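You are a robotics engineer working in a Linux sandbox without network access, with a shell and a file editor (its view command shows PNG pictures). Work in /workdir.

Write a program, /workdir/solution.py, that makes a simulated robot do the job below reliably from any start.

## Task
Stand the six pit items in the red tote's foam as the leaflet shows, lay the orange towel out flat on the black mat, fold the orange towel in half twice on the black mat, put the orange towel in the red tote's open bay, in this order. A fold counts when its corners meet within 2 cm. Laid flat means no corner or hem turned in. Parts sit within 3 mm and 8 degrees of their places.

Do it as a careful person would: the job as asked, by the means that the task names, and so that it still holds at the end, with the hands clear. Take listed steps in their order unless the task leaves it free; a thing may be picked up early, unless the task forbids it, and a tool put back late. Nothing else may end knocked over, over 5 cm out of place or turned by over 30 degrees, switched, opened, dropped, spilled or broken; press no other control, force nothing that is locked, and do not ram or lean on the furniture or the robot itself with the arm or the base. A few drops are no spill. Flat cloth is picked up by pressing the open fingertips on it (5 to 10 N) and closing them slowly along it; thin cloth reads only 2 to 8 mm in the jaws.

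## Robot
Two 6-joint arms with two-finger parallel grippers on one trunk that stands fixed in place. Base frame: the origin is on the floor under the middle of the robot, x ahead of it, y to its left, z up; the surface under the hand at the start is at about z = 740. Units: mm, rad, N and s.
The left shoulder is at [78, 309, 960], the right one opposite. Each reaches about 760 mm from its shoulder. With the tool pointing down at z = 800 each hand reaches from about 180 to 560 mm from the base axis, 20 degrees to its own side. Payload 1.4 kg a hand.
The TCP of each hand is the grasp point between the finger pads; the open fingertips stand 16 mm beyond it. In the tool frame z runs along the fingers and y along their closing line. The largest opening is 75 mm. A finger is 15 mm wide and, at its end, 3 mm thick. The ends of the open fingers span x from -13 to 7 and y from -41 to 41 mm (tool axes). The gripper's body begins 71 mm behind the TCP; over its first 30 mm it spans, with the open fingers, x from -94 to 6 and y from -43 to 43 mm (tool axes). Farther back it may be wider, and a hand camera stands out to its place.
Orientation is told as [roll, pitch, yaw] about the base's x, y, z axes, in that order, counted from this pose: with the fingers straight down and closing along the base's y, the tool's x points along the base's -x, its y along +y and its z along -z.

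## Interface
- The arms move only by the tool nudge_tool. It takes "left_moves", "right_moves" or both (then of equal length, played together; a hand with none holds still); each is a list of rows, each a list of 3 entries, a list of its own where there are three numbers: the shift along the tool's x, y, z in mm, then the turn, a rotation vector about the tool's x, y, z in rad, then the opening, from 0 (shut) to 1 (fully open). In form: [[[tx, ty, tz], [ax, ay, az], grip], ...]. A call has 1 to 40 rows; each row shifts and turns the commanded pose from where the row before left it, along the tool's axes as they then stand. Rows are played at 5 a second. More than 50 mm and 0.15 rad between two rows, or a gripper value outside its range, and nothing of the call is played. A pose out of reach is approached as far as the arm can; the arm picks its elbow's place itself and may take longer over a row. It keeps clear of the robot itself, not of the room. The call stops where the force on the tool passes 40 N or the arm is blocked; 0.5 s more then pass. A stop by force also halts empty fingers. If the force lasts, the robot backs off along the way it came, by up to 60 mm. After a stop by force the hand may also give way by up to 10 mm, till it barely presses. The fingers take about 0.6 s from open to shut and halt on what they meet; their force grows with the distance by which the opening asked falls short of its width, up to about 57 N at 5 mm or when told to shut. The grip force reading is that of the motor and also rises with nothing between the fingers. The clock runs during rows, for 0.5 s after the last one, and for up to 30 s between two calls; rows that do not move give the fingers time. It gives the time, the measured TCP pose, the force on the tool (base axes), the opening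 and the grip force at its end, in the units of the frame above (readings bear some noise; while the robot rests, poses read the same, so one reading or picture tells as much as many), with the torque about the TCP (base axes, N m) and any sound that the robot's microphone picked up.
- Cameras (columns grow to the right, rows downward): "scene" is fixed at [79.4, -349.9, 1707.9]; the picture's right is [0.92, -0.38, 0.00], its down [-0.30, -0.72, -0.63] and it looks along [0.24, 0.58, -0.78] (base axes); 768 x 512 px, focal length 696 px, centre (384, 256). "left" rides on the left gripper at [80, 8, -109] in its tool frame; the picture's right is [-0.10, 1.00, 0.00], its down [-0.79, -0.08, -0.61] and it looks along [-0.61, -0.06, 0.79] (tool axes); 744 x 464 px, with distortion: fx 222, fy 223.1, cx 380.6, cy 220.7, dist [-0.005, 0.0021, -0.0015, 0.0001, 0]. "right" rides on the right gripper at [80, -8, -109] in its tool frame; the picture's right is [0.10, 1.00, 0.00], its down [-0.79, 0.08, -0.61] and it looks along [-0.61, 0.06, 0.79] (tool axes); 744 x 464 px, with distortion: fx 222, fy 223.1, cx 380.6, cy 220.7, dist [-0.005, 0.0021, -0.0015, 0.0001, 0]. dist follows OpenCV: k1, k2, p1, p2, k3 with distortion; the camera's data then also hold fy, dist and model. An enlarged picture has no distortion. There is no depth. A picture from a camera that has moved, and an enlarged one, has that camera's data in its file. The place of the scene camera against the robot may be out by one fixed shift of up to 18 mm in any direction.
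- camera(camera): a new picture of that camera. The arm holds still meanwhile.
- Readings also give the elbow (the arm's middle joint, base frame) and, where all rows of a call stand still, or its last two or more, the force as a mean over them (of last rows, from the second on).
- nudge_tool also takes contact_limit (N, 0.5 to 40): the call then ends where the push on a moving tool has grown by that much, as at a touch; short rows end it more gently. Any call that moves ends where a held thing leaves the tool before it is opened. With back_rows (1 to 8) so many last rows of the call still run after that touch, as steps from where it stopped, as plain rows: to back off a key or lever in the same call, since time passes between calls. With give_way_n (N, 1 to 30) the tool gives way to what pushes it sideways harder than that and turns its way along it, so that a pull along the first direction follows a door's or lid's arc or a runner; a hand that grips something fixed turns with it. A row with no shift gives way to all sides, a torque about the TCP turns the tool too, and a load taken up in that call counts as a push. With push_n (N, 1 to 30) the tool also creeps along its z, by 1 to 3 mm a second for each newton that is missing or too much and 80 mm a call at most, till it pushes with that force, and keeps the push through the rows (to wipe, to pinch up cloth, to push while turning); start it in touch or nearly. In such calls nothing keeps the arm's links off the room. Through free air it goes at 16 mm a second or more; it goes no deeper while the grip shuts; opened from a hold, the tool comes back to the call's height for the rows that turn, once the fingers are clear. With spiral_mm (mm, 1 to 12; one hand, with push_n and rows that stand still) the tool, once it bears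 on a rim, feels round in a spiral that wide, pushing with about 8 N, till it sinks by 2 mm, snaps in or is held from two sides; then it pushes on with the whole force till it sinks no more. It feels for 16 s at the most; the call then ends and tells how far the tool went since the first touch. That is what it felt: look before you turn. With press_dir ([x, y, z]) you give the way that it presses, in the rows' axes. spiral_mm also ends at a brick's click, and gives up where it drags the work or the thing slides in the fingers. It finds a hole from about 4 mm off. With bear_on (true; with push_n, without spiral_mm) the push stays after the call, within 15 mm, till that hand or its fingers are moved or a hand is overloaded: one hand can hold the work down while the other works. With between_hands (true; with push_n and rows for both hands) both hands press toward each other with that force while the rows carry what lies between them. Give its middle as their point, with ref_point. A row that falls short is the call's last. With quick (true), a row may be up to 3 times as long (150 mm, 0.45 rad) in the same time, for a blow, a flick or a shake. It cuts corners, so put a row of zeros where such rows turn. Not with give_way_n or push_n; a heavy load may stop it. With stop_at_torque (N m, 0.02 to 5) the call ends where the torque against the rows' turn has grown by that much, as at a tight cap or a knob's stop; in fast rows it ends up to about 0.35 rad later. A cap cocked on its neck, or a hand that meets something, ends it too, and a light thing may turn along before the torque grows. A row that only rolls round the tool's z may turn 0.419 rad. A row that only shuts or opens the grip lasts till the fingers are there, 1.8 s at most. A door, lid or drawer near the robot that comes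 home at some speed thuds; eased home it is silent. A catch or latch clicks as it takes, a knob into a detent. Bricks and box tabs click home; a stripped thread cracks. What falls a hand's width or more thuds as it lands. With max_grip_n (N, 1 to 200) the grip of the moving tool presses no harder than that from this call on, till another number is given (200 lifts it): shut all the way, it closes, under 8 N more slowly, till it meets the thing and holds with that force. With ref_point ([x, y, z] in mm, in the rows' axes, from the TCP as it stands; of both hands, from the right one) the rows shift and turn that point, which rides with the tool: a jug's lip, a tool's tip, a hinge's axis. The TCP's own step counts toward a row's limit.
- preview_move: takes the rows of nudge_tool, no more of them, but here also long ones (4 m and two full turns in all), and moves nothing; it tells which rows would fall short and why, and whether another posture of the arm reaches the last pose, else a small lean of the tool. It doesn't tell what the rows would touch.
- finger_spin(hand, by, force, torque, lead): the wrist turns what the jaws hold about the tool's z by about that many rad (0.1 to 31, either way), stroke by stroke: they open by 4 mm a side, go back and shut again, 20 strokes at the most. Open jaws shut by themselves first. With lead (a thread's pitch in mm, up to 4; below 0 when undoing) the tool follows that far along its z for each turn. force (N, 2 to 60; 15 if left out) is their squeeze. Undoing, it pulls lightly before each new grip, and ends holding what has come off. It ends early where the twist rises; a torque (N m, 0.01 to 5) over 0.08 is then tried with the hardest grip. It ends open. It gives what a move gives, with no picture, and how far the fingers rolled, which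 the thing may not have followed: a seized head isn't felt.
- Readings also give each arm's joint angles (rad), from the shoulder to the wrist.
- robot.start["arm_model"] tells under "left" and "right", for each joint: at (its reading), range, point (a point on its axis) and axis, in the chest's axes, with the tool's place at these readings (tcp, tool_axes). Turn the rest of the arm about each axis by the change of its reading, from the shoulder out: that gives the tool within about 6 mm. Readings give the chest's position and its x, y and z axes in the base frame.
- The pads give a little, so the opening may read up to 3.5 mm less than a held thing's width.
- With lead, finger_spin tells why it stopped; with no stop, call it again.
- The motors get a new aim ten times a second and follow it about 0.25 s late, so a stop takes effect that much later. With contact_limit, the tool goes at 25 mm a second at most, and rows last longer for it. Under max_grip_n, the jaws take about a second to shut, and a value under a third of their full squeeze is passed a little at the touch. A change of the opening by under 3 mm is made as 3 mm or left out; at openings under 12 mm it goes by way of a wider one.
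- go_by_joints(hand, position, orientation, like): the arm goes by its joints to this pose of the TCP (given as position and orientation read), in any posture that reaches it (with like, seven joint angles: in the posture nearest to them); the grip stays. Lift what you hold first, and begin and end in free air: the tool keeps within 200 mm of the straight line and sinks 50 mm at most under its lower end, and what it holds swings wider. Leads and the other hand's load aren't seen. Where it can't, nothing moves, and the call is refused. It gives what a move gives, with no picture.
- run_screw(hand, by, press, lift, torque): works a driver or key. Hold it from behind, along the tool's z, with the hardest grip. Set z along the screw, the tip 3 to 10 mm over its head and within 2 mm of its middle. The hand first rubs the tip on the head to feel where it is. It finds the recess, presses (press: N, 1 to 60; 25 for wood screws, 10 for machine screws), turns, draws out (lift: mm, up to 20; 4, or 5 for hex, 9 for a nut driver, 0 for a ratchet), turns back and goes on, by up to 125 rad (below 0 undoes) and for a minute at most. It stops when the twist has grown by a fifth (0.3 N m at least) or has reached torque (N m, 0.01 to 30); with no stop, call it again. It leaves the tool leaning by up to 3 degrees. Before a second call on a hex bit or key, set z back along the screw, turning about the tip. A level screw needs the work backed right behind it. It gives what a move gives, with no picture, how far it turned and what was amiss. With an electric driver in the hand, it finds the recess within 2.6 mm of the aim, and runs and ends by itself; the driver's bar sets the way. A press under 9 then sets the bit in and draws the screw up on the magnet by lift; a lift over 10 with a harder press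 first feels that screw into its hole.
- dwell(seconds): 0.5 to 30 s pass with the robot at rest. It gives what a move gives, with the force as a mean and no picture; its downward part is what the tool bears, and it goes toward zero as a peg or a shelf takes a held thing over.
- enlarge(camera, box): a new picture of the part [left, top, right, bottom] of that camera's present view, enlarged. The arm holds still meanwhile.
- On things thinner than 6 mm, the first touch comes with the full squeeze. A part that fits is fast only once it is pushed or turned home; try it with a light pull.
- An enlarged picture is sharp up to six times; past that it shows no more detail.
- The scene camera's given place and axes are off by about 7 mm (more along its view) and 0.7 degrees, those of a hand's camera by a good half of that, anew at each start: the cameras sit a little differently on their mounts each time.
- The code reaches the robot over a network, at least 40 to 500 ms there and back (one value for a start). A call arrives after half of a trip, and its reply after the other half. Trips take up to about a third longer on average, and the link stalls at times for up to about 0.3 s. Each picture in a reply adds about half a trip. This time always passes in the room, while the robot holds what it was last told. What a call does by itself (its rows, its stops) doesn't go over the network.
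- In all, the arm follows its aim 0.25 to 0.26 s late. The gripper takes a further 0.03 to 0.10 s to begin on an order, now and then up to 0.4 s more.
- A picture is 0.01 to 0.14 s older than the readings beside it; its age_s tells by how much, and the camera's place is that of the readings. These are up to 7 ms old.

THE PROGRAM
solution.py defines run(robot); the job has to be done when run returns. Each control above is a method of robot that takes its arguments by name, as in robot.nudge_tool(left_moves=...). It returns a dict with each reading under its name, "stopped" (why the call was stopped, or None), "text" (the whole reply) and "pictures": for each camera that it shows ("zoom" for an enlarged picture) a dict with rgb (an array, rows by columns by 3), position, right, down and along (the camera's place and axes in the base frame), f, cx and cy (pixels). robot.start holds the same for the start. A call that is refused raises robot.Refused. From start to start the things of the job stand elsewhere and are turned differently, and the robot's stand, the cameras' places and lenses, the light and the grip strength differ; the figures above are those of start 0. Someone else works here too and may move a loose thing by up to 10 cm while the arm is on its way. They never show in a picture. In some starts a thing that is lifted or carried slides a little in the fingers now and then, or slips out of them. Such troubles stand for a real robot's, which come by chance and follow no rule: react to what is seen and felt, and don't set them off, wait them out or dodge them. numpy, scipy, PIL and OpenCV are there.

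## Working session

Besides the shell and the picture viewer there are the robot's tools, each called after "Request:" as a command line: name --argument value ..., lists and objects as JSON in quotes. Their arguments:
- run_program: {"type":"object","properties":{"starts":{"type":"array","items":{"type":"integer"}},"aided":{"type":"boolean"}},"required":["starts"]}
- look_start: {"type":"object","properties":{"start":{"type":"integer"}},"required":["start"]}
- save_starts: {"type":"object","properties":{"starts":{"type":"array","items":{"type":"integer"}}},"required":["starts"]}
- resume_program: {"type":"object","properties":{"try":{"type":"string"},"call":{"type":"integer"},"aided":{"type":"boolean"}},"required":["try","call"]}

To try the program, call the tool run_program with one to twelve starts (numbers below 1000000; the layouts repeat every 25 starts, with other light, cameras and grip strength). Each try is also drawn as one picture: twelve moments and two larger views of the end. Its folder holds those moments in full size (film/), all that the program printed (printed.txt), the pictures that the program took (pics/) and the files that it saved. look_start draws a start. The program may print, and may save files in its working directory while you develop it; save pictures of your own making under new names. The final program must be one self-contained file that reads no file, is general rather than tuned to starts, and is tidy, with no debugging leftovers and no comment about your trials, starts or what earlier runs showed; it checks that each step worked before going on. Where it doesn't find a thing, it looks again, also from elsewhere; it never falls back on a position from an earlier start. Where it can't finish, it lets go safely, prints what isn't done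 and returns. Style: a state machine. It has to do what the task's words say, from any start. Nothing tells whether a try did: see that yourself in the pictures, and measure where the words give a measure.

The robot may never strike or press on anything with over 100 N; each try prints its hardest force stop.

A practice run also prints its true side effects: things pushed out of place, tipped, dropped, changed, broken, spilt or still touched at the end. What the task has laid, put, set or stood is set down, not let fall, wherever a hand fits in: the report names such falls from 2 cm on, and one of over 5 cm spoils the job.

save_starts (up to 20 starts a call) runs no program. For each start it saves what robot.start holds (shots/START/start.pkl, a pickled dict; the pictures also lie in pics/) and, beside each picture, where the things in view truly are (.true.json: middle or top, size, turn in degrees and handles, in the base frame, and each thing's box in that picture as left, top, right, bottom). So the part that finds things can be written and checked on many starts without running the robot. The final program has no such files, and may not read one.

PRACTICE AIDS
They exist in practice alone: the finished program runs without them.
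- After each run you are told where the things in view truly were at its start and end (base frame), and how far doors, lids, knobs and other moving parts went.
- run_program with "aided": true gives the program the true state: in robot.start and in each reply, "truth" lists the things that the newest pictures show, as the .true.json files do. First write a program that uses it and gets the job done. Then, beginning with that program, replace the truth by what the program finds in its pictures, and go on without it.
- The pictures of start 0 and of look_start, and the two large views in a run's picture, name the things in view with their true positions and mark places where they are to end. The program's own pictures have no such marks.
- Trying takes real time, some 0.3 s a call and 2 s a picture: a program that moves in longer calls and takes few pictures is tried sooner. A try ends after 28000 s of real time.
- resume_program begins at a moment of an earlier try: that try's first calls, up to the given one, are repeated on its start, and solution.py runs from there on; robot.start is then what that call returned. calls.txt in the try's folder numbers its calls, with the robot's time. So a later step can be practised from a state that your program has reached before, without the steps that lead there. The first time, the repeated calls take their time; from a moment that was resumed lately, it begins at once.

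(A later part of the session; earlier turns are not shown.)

```bash
cd /workdir; wc -l src/*.py; cd dev; ./T 027 | tail -60
```

```text
    19 src/00_head.py
   173 src/10_arm.py
   178 src/20_picture.py
   289 src/25_station.py
   436 src/30_rig.py
   218 src/35_finding.py
   403 src/40_items.py
   281 src/45_cloth.py
   144 src/50_towel.py
    62 src/90_main.py
  2203 total
== /workdir/runs/027_start2/log.txt
STATE begin call 0 real 0
STATE look_at_fingers call 3 real 9
STATE begin call 7 real 19
STATE take_up call 7 real 19
 SPREAD area 0.25 open 0 (30,-16 a93 b3) (-38,88 a104 b1) (-42,130 a106 b3) (-67,150 a46 b8) (20,195 a122 b3) (60,225 a107 b2) (118,221 a86 b0) (139,94 a130 b2)
TOWEL [[-62,150,3],[42,38,3],[-39,90,27],[116,207,4]] 0.22
 SPREAD area 0.19 open 216 (59,227 a86 b3) (115,213 a110 b1) (123,27 a127 b2)
TOWEL [[-62,150,3],[42,38,3],[-39,90,27],[116,207,4]] 0.22
 PINCH left [100 185] closing 90.0 lean 6.0 width 4.2 tips [101 181 42]
STATE catch_corner call 19 real 60
 swept l [-20 0 555] [-26 1 554] lean 69 w4.0
 LOWEST [ 9.48 -26.65 222 ]
TOWEL [[14,-33,307],[43,-39,190],[-43,38,332],[-23,1,566]] 0.14
 swept l [-20 0 488] [-27 1 493] lean 60 w4.0
 LOWEST [ 21.33 -63.58 147 ]
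TOWEL [[4,-35,246],[31,-55,128],[-49,47,270],[-22,-2,503]] 0.14
 CATCH 3.3 23.1
TOWEL caught [[26,-4,248],[58,-31,128],[-55,48,272],[-22,-2,504]] 0.13
STATE stretch call 32 real 146
 swept l [-40 166 330] [-41 157 338] lean 43 w3.7 r [ -40 -166 330] [ -38 -161 318] lean 47 w3.3
 swept l [-40 186 330] [-41 170 339] lean 32 w4.0 r [ -40 -186 330] [ -41 -173 328] lean 31 w3.3
 swept l [-40 164 330] [-41 159 342] lean 32 w4.0 r [ -40 -164 330] [ -36 -159 321] lean 35 w3.3
 SPAN 342.7
TOWEL stretched [[-45,34,135],[-55,-148,294],[4,-6,166],[-31,158,350]] 0.21
STATE lay_flat call 36 real 167
 swept l [165 164 305] [160 157 319] lean 43 w4.0 r [ 165 -164 305] [ 161 -158 301] lean 53 w3.3
 swept l [-110 164 25] [-103 159 31] lean 13 w4.0 r [-110 -164 25] [-104 -164 23] lean 24 w3.3
TOWEL before release [[62,41,7],[-114,-176,3],[93,-2,3],[-89,158,36]] 0.45
STATE check_flat call 41 real 210
 SPREAD area 0.49 open 110 (-112,-176 a107 b1) (96,0 a100 b4) (-48,-228 a82 b9)
TOWEL [[62,41,7],[-111,-180,3],[93,-2,3],[-118,227,6]] 0.53
 SPREAD area 0.50 open 0 (-76,-211 a64 b3) (-113,-176 a106 b1) (-116,233 a75 b7) (94,-4 a97 b3)
TOWEL [[62,41,7],[-111,-180,3],[93,-2,3],[-118,227,6]] 0.53
TOWEL end [[62,41,7],[-111,-180,3],[93,-2,3],[-118,227,6]] 0.53
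```

View /tmp/m.png

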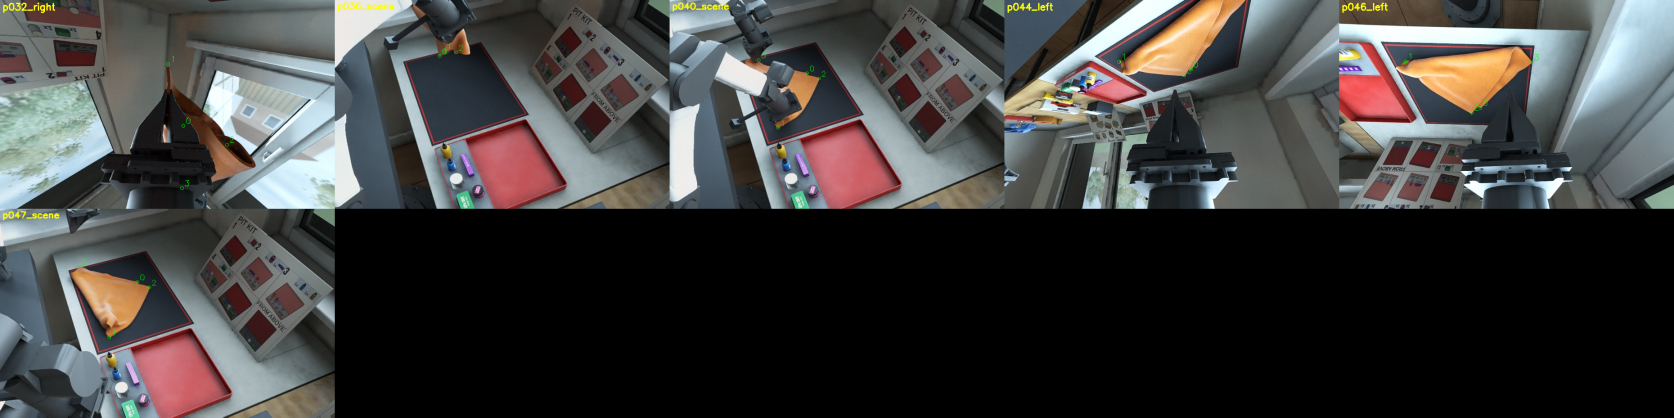

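```bash
cd /workdir; cat src/45_cloth.py src/50_towel.py src/90_main.py
```

```text
# ---------------------------------------------------------------- seeing and handling cloth

LONG_SIDE, SHORT_SIDE = 400.0, 280.0
DIAGONAL = np.hypot(LONG_SIDE, SHORT_SIDE)
TABLE_GRID = np.stack(np.meshgrid(np.arange(-194.0, 240), np.arange(-560.0, 330)), -1)
PINCH_OPENING = 50.0
FROM_TIPS = pose([0, 0, -FINGERTIP])
NO_POINTS = np.zeros((0, 3))


def bearing(angle):
    return np.stack([np.cos(angle), np.sin(angle)], -1)


@dataclass
class Corner:
    """A corner of the towel's outline; blunt is how far the cloth stays short of where its sides would meet."""
    place: np.ndarray
    inward: float
    angle: float
    blunt: float

    @property
    def doubt(self):
        """How unlike one of the towel's own corners this one looks."""
        return max(self.blunt - 3, 0) / 2 + 4 * abs(self.angle - np.pi / 2)

    def pinch_middles(self, closings):
        """For each closing direction, the place nearest to the corner where both fingertips are on the cloth."""
        normals = bearing(self.inward + (np.pi - self.angle) / 2 * np.array([1, -1]))
        depths = 12 + (PINCH_OPENING / 2 - 3) * abs(bearing(closings) @ normals.T)
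        return self.place + depths @ np.linalg.inv(normals).T + max(self.blunt - 4, 0) * bearing(self.inward)


def carve(pictures, points):
    """Which points are orange in all the pictures that show them, and how many pictures show each."""
    orange, views = np.ones(points.shape[:-1], bool), np.zeros(points.shape[:-1], int)
    for picture in pictures:
        pixels = picture.project(points)
        is_orange = picture.sample(picture.orange, pixels) > 0.5
        shown = picture.within(pixels) & (is_orange | (picture.sample(picture.covered, pixels) == 0))
        orange &= is_orange | ~shown
        views += shown
    return orange & (views > 0), views


class Spread:
    """What the towel covers of a level plane."""

    def __init__(self, pictures, z=3.0):
        orange, views = carve(pictures, at_height(TABLE_GRID, z))
        cloth = cv2.morphologyEx(np.uint8(orange), cv2.MORPH_CLOSE, np.ones((5, 5)))
        contours = cv2.findContours(cloth, cv2.RETR_EXTERNAL, cv2.CHAIN_APPROX_NONE)[0]
        contour = max(contours, key=cv2.contourArea, default=np.zeros((1, 1, 2), np.int32))
        self.area = cv2.contourArea(contour)
        if self.area < 2000:
            raise StepFailed("the towel is not in sight")
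        cells = gaussian_filter1d(np.float64(contour[:, 0]), 1.5, axis=0, mode="wrap")
        way = np.cumsum(length(cells - np.roll(cells, 1, 0)))
        cells = np.column_stack([np.interp(np.arange(way[0], way[-1]), way, axis) for axis in cells.T])
        unseen = np.pad(np.uint8(views == 0)[1:-1, 1:-1], 1, constant_values=1)
        self.open_ended = cv2.dilate(unseen, np.ones((7, 7)))[tuple(np.int32(cells.round()).T[::-1])] > 0
        self.rim = cells + TABLE_GRID[0, 0]
        self.corners = self.find_corners()

    def find_corners(self):
        def along(mm):
            return np.roll(self.rim, -mm, 0)

        sides = np.stack([heading(along(26) - along(8)), heading(along(-26) - along(-8))], 1)
        angles = (sides[:, 0] - sides[:, 1]) % (2 * np.pi)
        sharpness = -((heading(along(16) - self.rim) - heading(along(-16) - self.rim)) % (2 * np.pi))
        unsure = maximum_filter1d(np.uint8(self.open_ended), 41, mode="wrap")
        peaks = (sharpness == maximum_filter1d(sharpness, 33, mode="wrap")) & (angles < 2.3) & (unsure == 0)
        corners = []
        for i in np.nonzero(peaks)[0]:
            angle, inward = max(angles[i], 0.8), sides[i, 1] + angles[i] / 2
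            normals = bearing(inward + (np.pi - angle) / 2 * np.array([-1, 1]))
            place = np.linalg.solve(normals, np.sum(normals * [along(10)[i], along(-10)[i]], 1))
            corners.append(Corner(place, inward, angle, length(self.rim - place).min()))
        return corners

    def best_corner(self, cost, limit=NEVER):
        corner = min(self.corners, key=cost, default=None)
        if corner is None or cost(corner) >= limit:
            raise StepFailed("the towel shows no corner where one is needed")
        return corner

    def corner_near(self, place, within):
        return self.best_corner(lambda corner: length(corner.place - place), within)


class ClothHands:
    """The rig's hands at work on the towel."""

    def __init__(self, rig):
        self.rig = rig

    def tips(self, hand):
        return (self.rig.tool(hand) @ inverse(FROM_TIPS))[:3, 3]

    def view(self, hand, place, distance):
        rig = self.rig
        rig.go(hand, rig.viewpoint(hand, at_height(place, 0.0), distance), opening=0)
        return rig.look(hand)

    def survey(self, place, z=3.0):
        """The whole outline of the towel, which lies free; looks again where a part of it is hidden."""
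        rig, pictures = self.rig, []
        hand = rig.nearest_hand(at_height(place, 0.0))
        rig.rest(OTHER[hand])
        for distance in (420, 340, 300):
            pictures.append(self.view(hand, place, distance))
            spread = Spread(pictures, z)
            if spread.open_ended.sum() < 12:
                break
            place = spread.rim[gaussian_filter1d(np.float32(spread.open_ended), 25, mode="wrap").argmax()]
        rig.blocks["towel"] = Heap(cv2.convexHull(np.float32(spread.rim))[:, 0], 40.0)
        return spread

    def pinch_pose(self, hand, corner, closing=None):
        """The best tool pose for pinching a corner, closing along the given heading if it can, and its cost."""
        azimuth, lean = (grid.ravel() for grid in np.meshgrid(np.radians(np.arange(0, 360, 10)) + (closing or 0),
                                                              np.radians(np.arange(-18, 50, 6))))
        middles = corner.pinch_middles(azimuth + np.pi / 2)
        tools = pose(at_height(middles, 0.0), tool_turn(azimuth, lean)) @ FROM_TIPS
        costs = self.rig.pose_costs(hand, shifted(tools, 8 * UP), PINCH_OPENING, spare=("towel",))
        costs += length(middles - corner.place) / 50
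        if closing is not None:
            costs += 2 * abs(np.cos(azimuth - closing))
        return tools[costs.argmin()], costs.min()

    def pinch(self, hand, corner, closing=None):
        """Looks closely at a corner, presses both fingertips on it and closes them; tells where the corner lay."""
        rig = self.rig
        for _ in range(3):
            tool, cost = self.pinch_pose(hand, corner, closing)
            if cost >= NEVER:
                raise StepFailed(f"the {hand} hand does not reach the towel's corner")
            nod = turn_about(1, -max(0.35 + np.arcsin(tool[2, 0]), 0))
            rig.go(hand, shifted(tool, 95 * UP) @ pose(np.zeros(3), nod), opening=PINCH_OPENING)
            spread = Spread([rig.look(hand)])
            if length(spread.rim - corner.place).min() < corner.blunt + 10:
                corner = next((near for near in spread.corners if length(near.place - corner.place) < 20), corner)
                break
            corner = spread.corner_near(corner.place, 120)
        middle = corner.pinch_middles(heading(tool[:3, 1]))
        self.pinch_at(hand, pose(at_height(middle, 0.0), tool[:3, :3]) @ FROM_TIPS)
        return corner

    def pinch_at(self, hand, tool, opening=PINCH_OPENING):
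        rig = self.rig
        rig.move(hand, shifted(tool, 35 * UP), opening=opening)
        rig.settle(hand, shifted(tool, 25 * UP), within=3, tries=2)
        rig.lower(hand, shifted(tool, -4 * UP))
        rows = [shifted(rig.aim[hand], -0.2 * i * UP) for i in range(1, 12)]
        if rig.play({hand: rows}, {hand: np.r_[opening, np.linspace(opening, 0, 10)]}, push_n=8,
                    press_dir=(-rig.tool(hand)[2, :3]).tolist(), max_grip_n=200):
            rig.grip(hand, 0)
        rig.load[hand] = NO_POINTS
        rig.shift(hand, 50 * UP, speed=15)
        rig.hang_free(hand)
        self.check_hold(hand)

    def level_pose(self, hand, tools, costs):
        """The cheapest of some chains of tool poses in the air, for reach and room."""
        rig = self.rig
        q, margin = rig.solve(hand, tools)
        room = np.minimum(rig.clearance(hand, q, ("towel",), PINCH_OPENING),
                          rig.arms_apart(hand, q, rig.joints(OTHER[hand])))
        trouble = 30 * np.maximum(0.15 - margin, 0) + 0.2 * np.maximum(20 - room, 0)
        return tools[np.argmin(costs + trouble.max(-1))]

    def side_view(self, hand, place, swing):
        """A level look at a place in the air, from beside the arm's own direction."""
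        rig = self.rig
        turn, lean, distance, rise = (grid.ravel() for grid in np.meshgrid(
            np.linspace(-0.9, 0.9, 13), [1.15, 1.3, 1.45], [190, 230, 270, 320], [-10, 20, 50]))
        azimuth = heading(place - rig.root(hand)) + turn
        eyes = place + at_height(-distance[:, None] * bearing(azimuth), rise)
        tools = pose(eyes, tool_turn(azimuth, lean)) @ pose(-camera_mount(hand)[:3, 3])
        costs = 3 * abs(turn - swing) + abs(lean - 1.3) + abs(distance - 230) / 200 + abs(rise) / 100
        rig.travel(hand, self.level_pose(hand, tools[:, None], costs)[0], opening=FULL_OPENING)
        return rig.look(hand)

    def lowest_point(self, holder, pictures):
        """The lowest point of the towel that hangs from a hand."""
        top = self.tips(holder)
        steps = np.arange(-120, 121, 4.0)
        points = np.stack(np.meshgrid(top[0] + steps, top[1] + steps, np.arange(60, 360, 3.0)), -1).reshape(-1, 3)
        if len(pictures) == 1:
            points = points[abs((points - top)[:, :2] @ unit((top - pictures[0].eye)[:2])) < 4]
        for picture in pictures:
            points = points[carve([picture], points)[0] & (length(points - picture.eye) > 110)]
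            if len(points) < 150:
                raise StepFailed("the towel is not seen hanging from the hand")
        lowest = points[np.argsort(points[:, 2])[:15]]
        return lowest[length(lowest[:, None] - lowest).sum(1).argmin()]

    def catch(self, hand, place, bite):
        """Closes the fingers so far above the lowest point of the hanging towel, which is about at this place."""
        rig = self.rig
        tip = self.lowest_point(OTHER[hand], [self.side_view(hand, place, swing) for swing in (-0.6, 0.6)])
        turn, lean = (grid.ravel() for grid in np.meshgrid(np.linspace(-0.9, 0.9, 13), np.linspace(1.0, 1.6, 7)))
        tools = pose(tip + bite * UP, tool_turn(heading(tip - rig.root(hand)) + turn, lean))
        before, at = self.level_pose(hand, tools[:, None] @ pose([[0, 0, -85], [0, 0, 14]]), abs(turn) - 2 * lean)
        rig.travel(hand, before, opening=66, spare=("towel",))
        rig.settle(hand, at, within=4, tries=2)
        rig.grip(hand, 0, max_grip_n=200)

    def check_hold(self, *hands):
        for hand in hands:
            if not self.rig.holds(hand):
                raise StepFailed(f"the {hand} hand does not hold the towel")

    def sweep_poses(self, hand, points, rolls, lean=None):
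        """Tool poses that take the fingertips along the points, leaning as reach and room ask, and their cost."""
        rig, leans = self.rig, np.radians(np.arange(-24, 103, 6))
        azimuth = heading(points - rig.root(hand))
        tools = pose(points[:, None], tool_turn(azimuth[:, None], leans, rolls[:, None])) @ FROM_TIPS
        q, margin = rig.solve(hand, tools)
        trouble = 30 * np.maximum(0.12 - margin, 0) + 0.2 * np.maximum(5 - rig.clearance(hand, q, ("towel",), 5), 0)
        total, sources = 0 * leans if lean is None else 100 * (leans - lean) ** 2, []
        for cost in trouble + 4 * np.maximum(0.3 - margin, 0) + 0.2 * leans ** 2:
            onward = total + 15 * (leans[:, None] - leans) ** 2
            total = onward.min(1) + cost
            sources.append(onward.argmin(1))
        picks = list(itertools.accumulate(sources[:0:-1], lambda pick, source: source[pick], initial=total.argmin()))[::-1]
        tools = pose(points, tool_turn(azimuth, gaussian_filter1d(leans[picks], 0.7, mode="nearest"), rolls)) @ FROM_TIPS
        return tools, trouble[np.arange(len(picks)), picks].max()

    def sweep_cost(self, ways):
        """How hard it is for the hands to take their fingertips through these marks."""
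        return max(self.sweep_poses(hand, np.linspace(marks[:-1], marks[1:], 4, axis=1).reshape(-1, 3), np.zeros(1))[1]
                   for hand, marks in ways.items())

    def sweep(self, ways, closing=None, speed=35):
        """Takes the holding fingertips through marks, while the closing line turns to a heading or lies across the arm."""
        rig, aims = self.rig, {}
        for hand, marks in ways.items():
            marks = np.vstack([self.tips(hand), marks])
            points = np.linspace(marks[:-1], marks[1:], 11, axis=1)[:, 1:].reshape(-1, 3)
            share = np.minimum(np.arange(1, len(points) + 1) / 10, 1)
            roll = -SIDE[hand] * rig.joints(hand)[5]
            rolls = np.zeros(len(points))
            if closing is not None:
                rolls = heading(points - rig.root(hand)) - closing - np.pi / 2
                rolls = np.clip(rolls - np.pi * np.round((rolls.mean() - 0.3 * roll) / np.pi), -1.8, 1.8)
            lean = np.pi - rig.joints(hand)[1:4].sum()
            tools = self.sweep_poses(hand, points, roll + share * (rolls - roll), lean)[0]
            rest = to_rotvec(rig.tool(hand)[:3, :3] @ tools[0, :3, :3].T)
            tools = pose(points, from_rotvec((1 - share)[:, None] * rest) @ tools[:, :3, :3]) @ FROM_TIPS
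            q = solve_joints(hand, np.array([rig.calibration.reading_for(hand, tool) for tool in tools]))[0]
            aims[hand] = link_frames(hand, np.clip(q, JOINT_LOW + 0.02, JOINT_HIGH - 0.02))[6]
        rig.pass_through(aims, speed)
        self.check_hold(*ways)

    def span(self):
        return length(self.tips("left") - self.tips("right"))

    def stretch(self, middle, along, least):
        """Holds the towel up between both hands and draws it taut; tells the fingertips' distance."""
        def part(span):
            self.sweep({hand: [middle + at_height(SIDE[hand] * span / 2 * bearing(along), 0.0)] for hand in HANDS}, along)

        wanted = least
        part(wanted)
        while wanted < DIAGONAL + 20 and self.span() > wanted - 30:
            wanted += 40 if self.span() > wanted - 20 else 22
            part(wanted)
        span = self.span()
        part(span - 15)
        return span

    def release(self, *hands):
        """Opens the fingers slowly and lifts them off the cloth."""
        rig = self.rig
        heights = (0.3, 0.6, 0.9, 1.2, 12, 35, 65, 100)
        rig.play({hand: [shifted(rig.aim[hand], z * UP) for z in heights] for hand in hands},
                 dict.fromkeys(hands, np.minimum(np.arange(1, 9) / 3, 1) * PINCH_OPENING))
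        rig.load.update(dict.fromkeys(hands))
# ---------------------------------------------------------------- laying the towel flat

HEM = 30.0
ONE_LAYER = 6.3
CATCH_HEIGHT = 145.0


@dataclass
class Lay:
    """A place for the flat towel: its middle, the heading from its held edge to its free one, its width and depth."""
    middle: np.ndarray
    away: float
    width: float
    depth: float

    @property
    def along(self):
        """Heading of the held edge, from the right hand to the left one."""
        return self.away + np.pi / 2

    def marks(self, span, *steps):
        """Each hand's marks for steps given as distance from the middle toward the free edge, and height."""
        return {hand: np.array([at_height(self.middle + ahead * bearing(self.away)
                                          + SIDE[hand] * span / 2 * bearing(self.along), z) for ahead, z in steps])
                for hand in HANDS}

    def laying_marks(self, span):
        return self.marks(span, (self.depth / 2 + 25, self.depth - 5), (HEM - self.depth / 2, 25))


class Spreader:
    """States that lay the towel flat. Hung from any place, its lowest point is a corner, which the far hand takes;
    drawn over the mat by both hands it shows more corners, among which the near hand finds a neighbouring one."""

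    def __init__(self, rig):
        self.rig, self.cloth = rig, ClothHands(rig)
        self.near = self.far = self.lay = self.spot = self.span = self.spread = None
        self.free_end = 1
        self.done = False

    def undone(self):
        return [] if self.done else ["lay the towel flat"]

    def begin(self):
        rig, cloth = self.rig, self.cloth
        self.near = rig.nearest_hand(np.zeros(3))
        self.far = OTHER[self.near]
        lays = [Lay(np.array([-x, -y]), 0.0, LONG_SIDE, SHORT_SIDE) for x in (0, 10, 20, 35, 50) for y in (-15, 0, 15)]
        lays += [replace(lay, away=np.pi / 2, width=SHORT_SIDE, depth=LONG_SIDE) for lay in lays]
        self.lay = min(lays, key=lambda lay: cloth.sweep_cost(lay.laying_marks(lay.width - 2 * HEM))
                       + (length(lay.middle) / 30) ** 2 + lay.depth / 200)
        spots = np.array(list(itertools.product((-60, -20, 20), (-100, -50, 0, 50, 100), (CATCH_HEIGHT,))))
        self.spot = min(spots, key=lambda spot: abs(length(spot - rig.root(self.far)) - 600)
                        + 3 * max(length(spot - rig.root(self.near)) - 520, 0) + length(spot[:2]) / 3)
        return self.take_up

    def take_up(self):
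        cloth = self.cloth
        spread = cloth.survey(np.zeros(2))
        cloth.pinch(self.near, spread.best_corner(
            lambda corner: cloth.pinch_pose(self.near, corner)[1] + corner.doubt - self.free_end * corner.place[1] / 70))
        return self.catch_corner

    def catch_corner(self):
        rig, cloth = self.rig, self.cloth
        top = self.spot + 410 * UP
        cloth.sweep({self.near: [at_height((cloth.tips(self.near) + top) / 2, 330.0), top]})
        rig.blocks["towel"] = Block(pose(at_height(top, 0.0)), (70,), 450)
        tip = cloth.lowest_point(self.near, [cloth.side_view(self.far, self.spot, 0)])
        if abs(tip[2] - CATCH_HEIGHT - 10) > 15:
            cloth.sweep({self.near: [top + (CATCH_HEIGHT + 10 - tip[2]) * UP]})
        for bite in (16, 24):
            cloth.catch(self.far, self.spot, bite)
            width = rig.width(self.far)
            if NO_LAYER < width < ONE_LAYER:
                rig.load[self.far] = NO_POINTS
                return self.stretch
            rig.grip(self.far, FULL_OPENING)
            rig.move(self.far, rig.tool(self.far) @ pose([0, 0, -110]))
            if width > NO_LAYER:
                break
        raise StepFailed(f"the {self.far} hand does not get a single corner")

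    def stretch(self):
        cloth, lay = self.cloth, self.lay
        self.span = cloth.stretch(np.array([-40, 0, lay.depth + 50]), np.pi / 2, max(cloth.span() - 10, 150))
        return self.lay_flat if abs(self.span + 2 * HEM - lay.width) < 35 else self.change_hold

    def change_hold(self):
        """Draws the hanging corners onto the mat; the near hand lets go and takes one of them."""
        rig, cloth, near = self.rig, self.cloth, self.near
        depth = np.interp(self.span, (250, 420), (LONG_SIDE, 250))
        drawings = [(Lay(np.array([-30 * np.sin(away), 0]), away, 0, 0).marks(
            self.span - 15, (start, depth + 20), (start, depth - 10), (start - 80, depth - 50),
            (end, max(depth + 20 + end - start, 60))), start - end, away)
            for away, end in ((0, -135), (np.pi / 2, -170)) for start in range(-20, 121, 20)]
        marks, _, away = min(drawings, key=lambda way: cloth.sweep_cost(way[0]) - way[1] / 100 + way[2])
        cloth.sweep(marks, away + np.pi / 2, speed=25)
        cloth.sweep({near: [at_height(marks[near][-1] * 0.9, 40.0)]}, away + np.pi / 2)
        cloth.release(near)
        rig.blocks.pop("towel", None)
        spread = Spread([cloth.view(near, (marks[near][0] + marks[self.far][0]) / 2, 340)])
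        held = cloth.tips(self.far)

        def cost(corner):
            distance = length(at_height(corner.place, 0.0) - held)
            return cloth.pinch_pose(near, corner)[1] + corner.doubt + abs(distance + 35 - self.lay.width) / 30

        cloth.pinch(near, spread.best_corner(cost))
        return self.stretch

    def lay_flat(self):
        rig, cloth, lay = self.rig, self.cloth, self.lay
        marks = lay.laying_marks(self.span - 15)
        cloth.sweep({hand: way[:1] + 30 * UP for hand, way in marks.items()}, lay.along, speed=22)
        rig.call("dwell", seconds=1.0)
        cloth.sweep(marks, lay.along, speed=18)
        cloth.release(*HANDS)
        return self.check_flat

    def check_flat(self):
        self.spread = self.cloth.survey(self.lay.middle)
        self.done = True
        return None

    def recover(self):
        """Lays down what the hands hold, drawing it along the mat so that its free end spreads out."""
        rig, cloth = self.rig, self.cloth
        holders = [hand for hand in HANDS if rig.holds(hand)]
        for hand in set(HANDS) - set(holders):
            rig.let_go(hand)
        high = [hand for hand in holders if cloth.tips(hand)[2] > 200]
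        if len(holders) == 1 and high:
            hand, self.free_end = high[0], -SIDE[high[0]]
            rig.rest(OTHER[hand])
            cloth.sweep({hand: [(-60, SIDE[hand] * y, z) for y, z in ((-170, 440), (-50, 370), (60, 280), (150, 160))]})
        elif high:
            cloth.sweep(self.lay.laying_marks(min(cloth.span(), self.lay.width - 2 * HEM)))
        if holders:
            cloth.sweep({hand: [at_height(np.clip(cloth.tips(hand)[:2], 40 - MAT_HALF, MAT_HALF - 40), 45.0)]
                         for hand in holders})
            cloth.release(*holders)
        rig.blocks.pop("towel", None)
        return self.take_up
# ---------------------------------------------------------------- the state machine

class Settler:
    """States that find the mat and the tote and calibrate the hands' cameras."""

    def __init__(self, rig):
        self.rig = rig
        self.done = False

    def undone(self):
        return [] if self.done else ["find the mat and the tote"]

    def begin(self):
        rig = self.rig
        if not rig.calibrate([rig.snapshot(camera) for camera in ("scene",) + HANDS]):
            raise StepFailed("no picture shows the mat and the tote")
        return self.look_at_fingers

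    def look_at_fingers(self):
        rig = self.rig
        for hand in HANDS:
            tips = np.vstack([finger_points(rig.width(hand), side)[:24] for side in (1, -1)])
            rig.calibration.see_fingers(rig.look(hand, carry(rig.tool(hand), tips)), rig.width(hand))
        self.done = True
        return None

    def recover(self):
        """Raises the hands a little, for another view."""
        rig = self.rig
        rig.play({hand: between(rig.aim[hand], shifted(rig.aim[hand], 40 * UP), 20) for hand in HANDS})
        return self.begin


def run_states(machine, patience):
    """Steps through a machine's states; after a failed step it goes on with the machine's recovery."""
    state = machine.begin
    while state is not None and patience > 0:
        try:
            state = state()
        except StepFailed as failure:
            print(f"Setback: {failure}.")
            state, patience = machine.recover, patience - 1


def free_hands(rig):
    for hand in HANDS if rig.calibration is not None else ():
        try:
            rig.let_go(hand)
        except StepFailed as failure:
            print(f"Setback: {failure}.")


def run(robot):
    rig = Rig(robot)
    machines = [(Settler(rig), 4), (Packer(rig), 30)]
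    for machine, patience in machines:
        run_states(machine, patience)
        if machine.undone():
            free_hands(rig)
            break
    undone = [step for machine, _ in machines for step in machine.undone()]
    print("Not done: " + "; ".join(undone) + "." if undone else "The pit kit is packed.")
```

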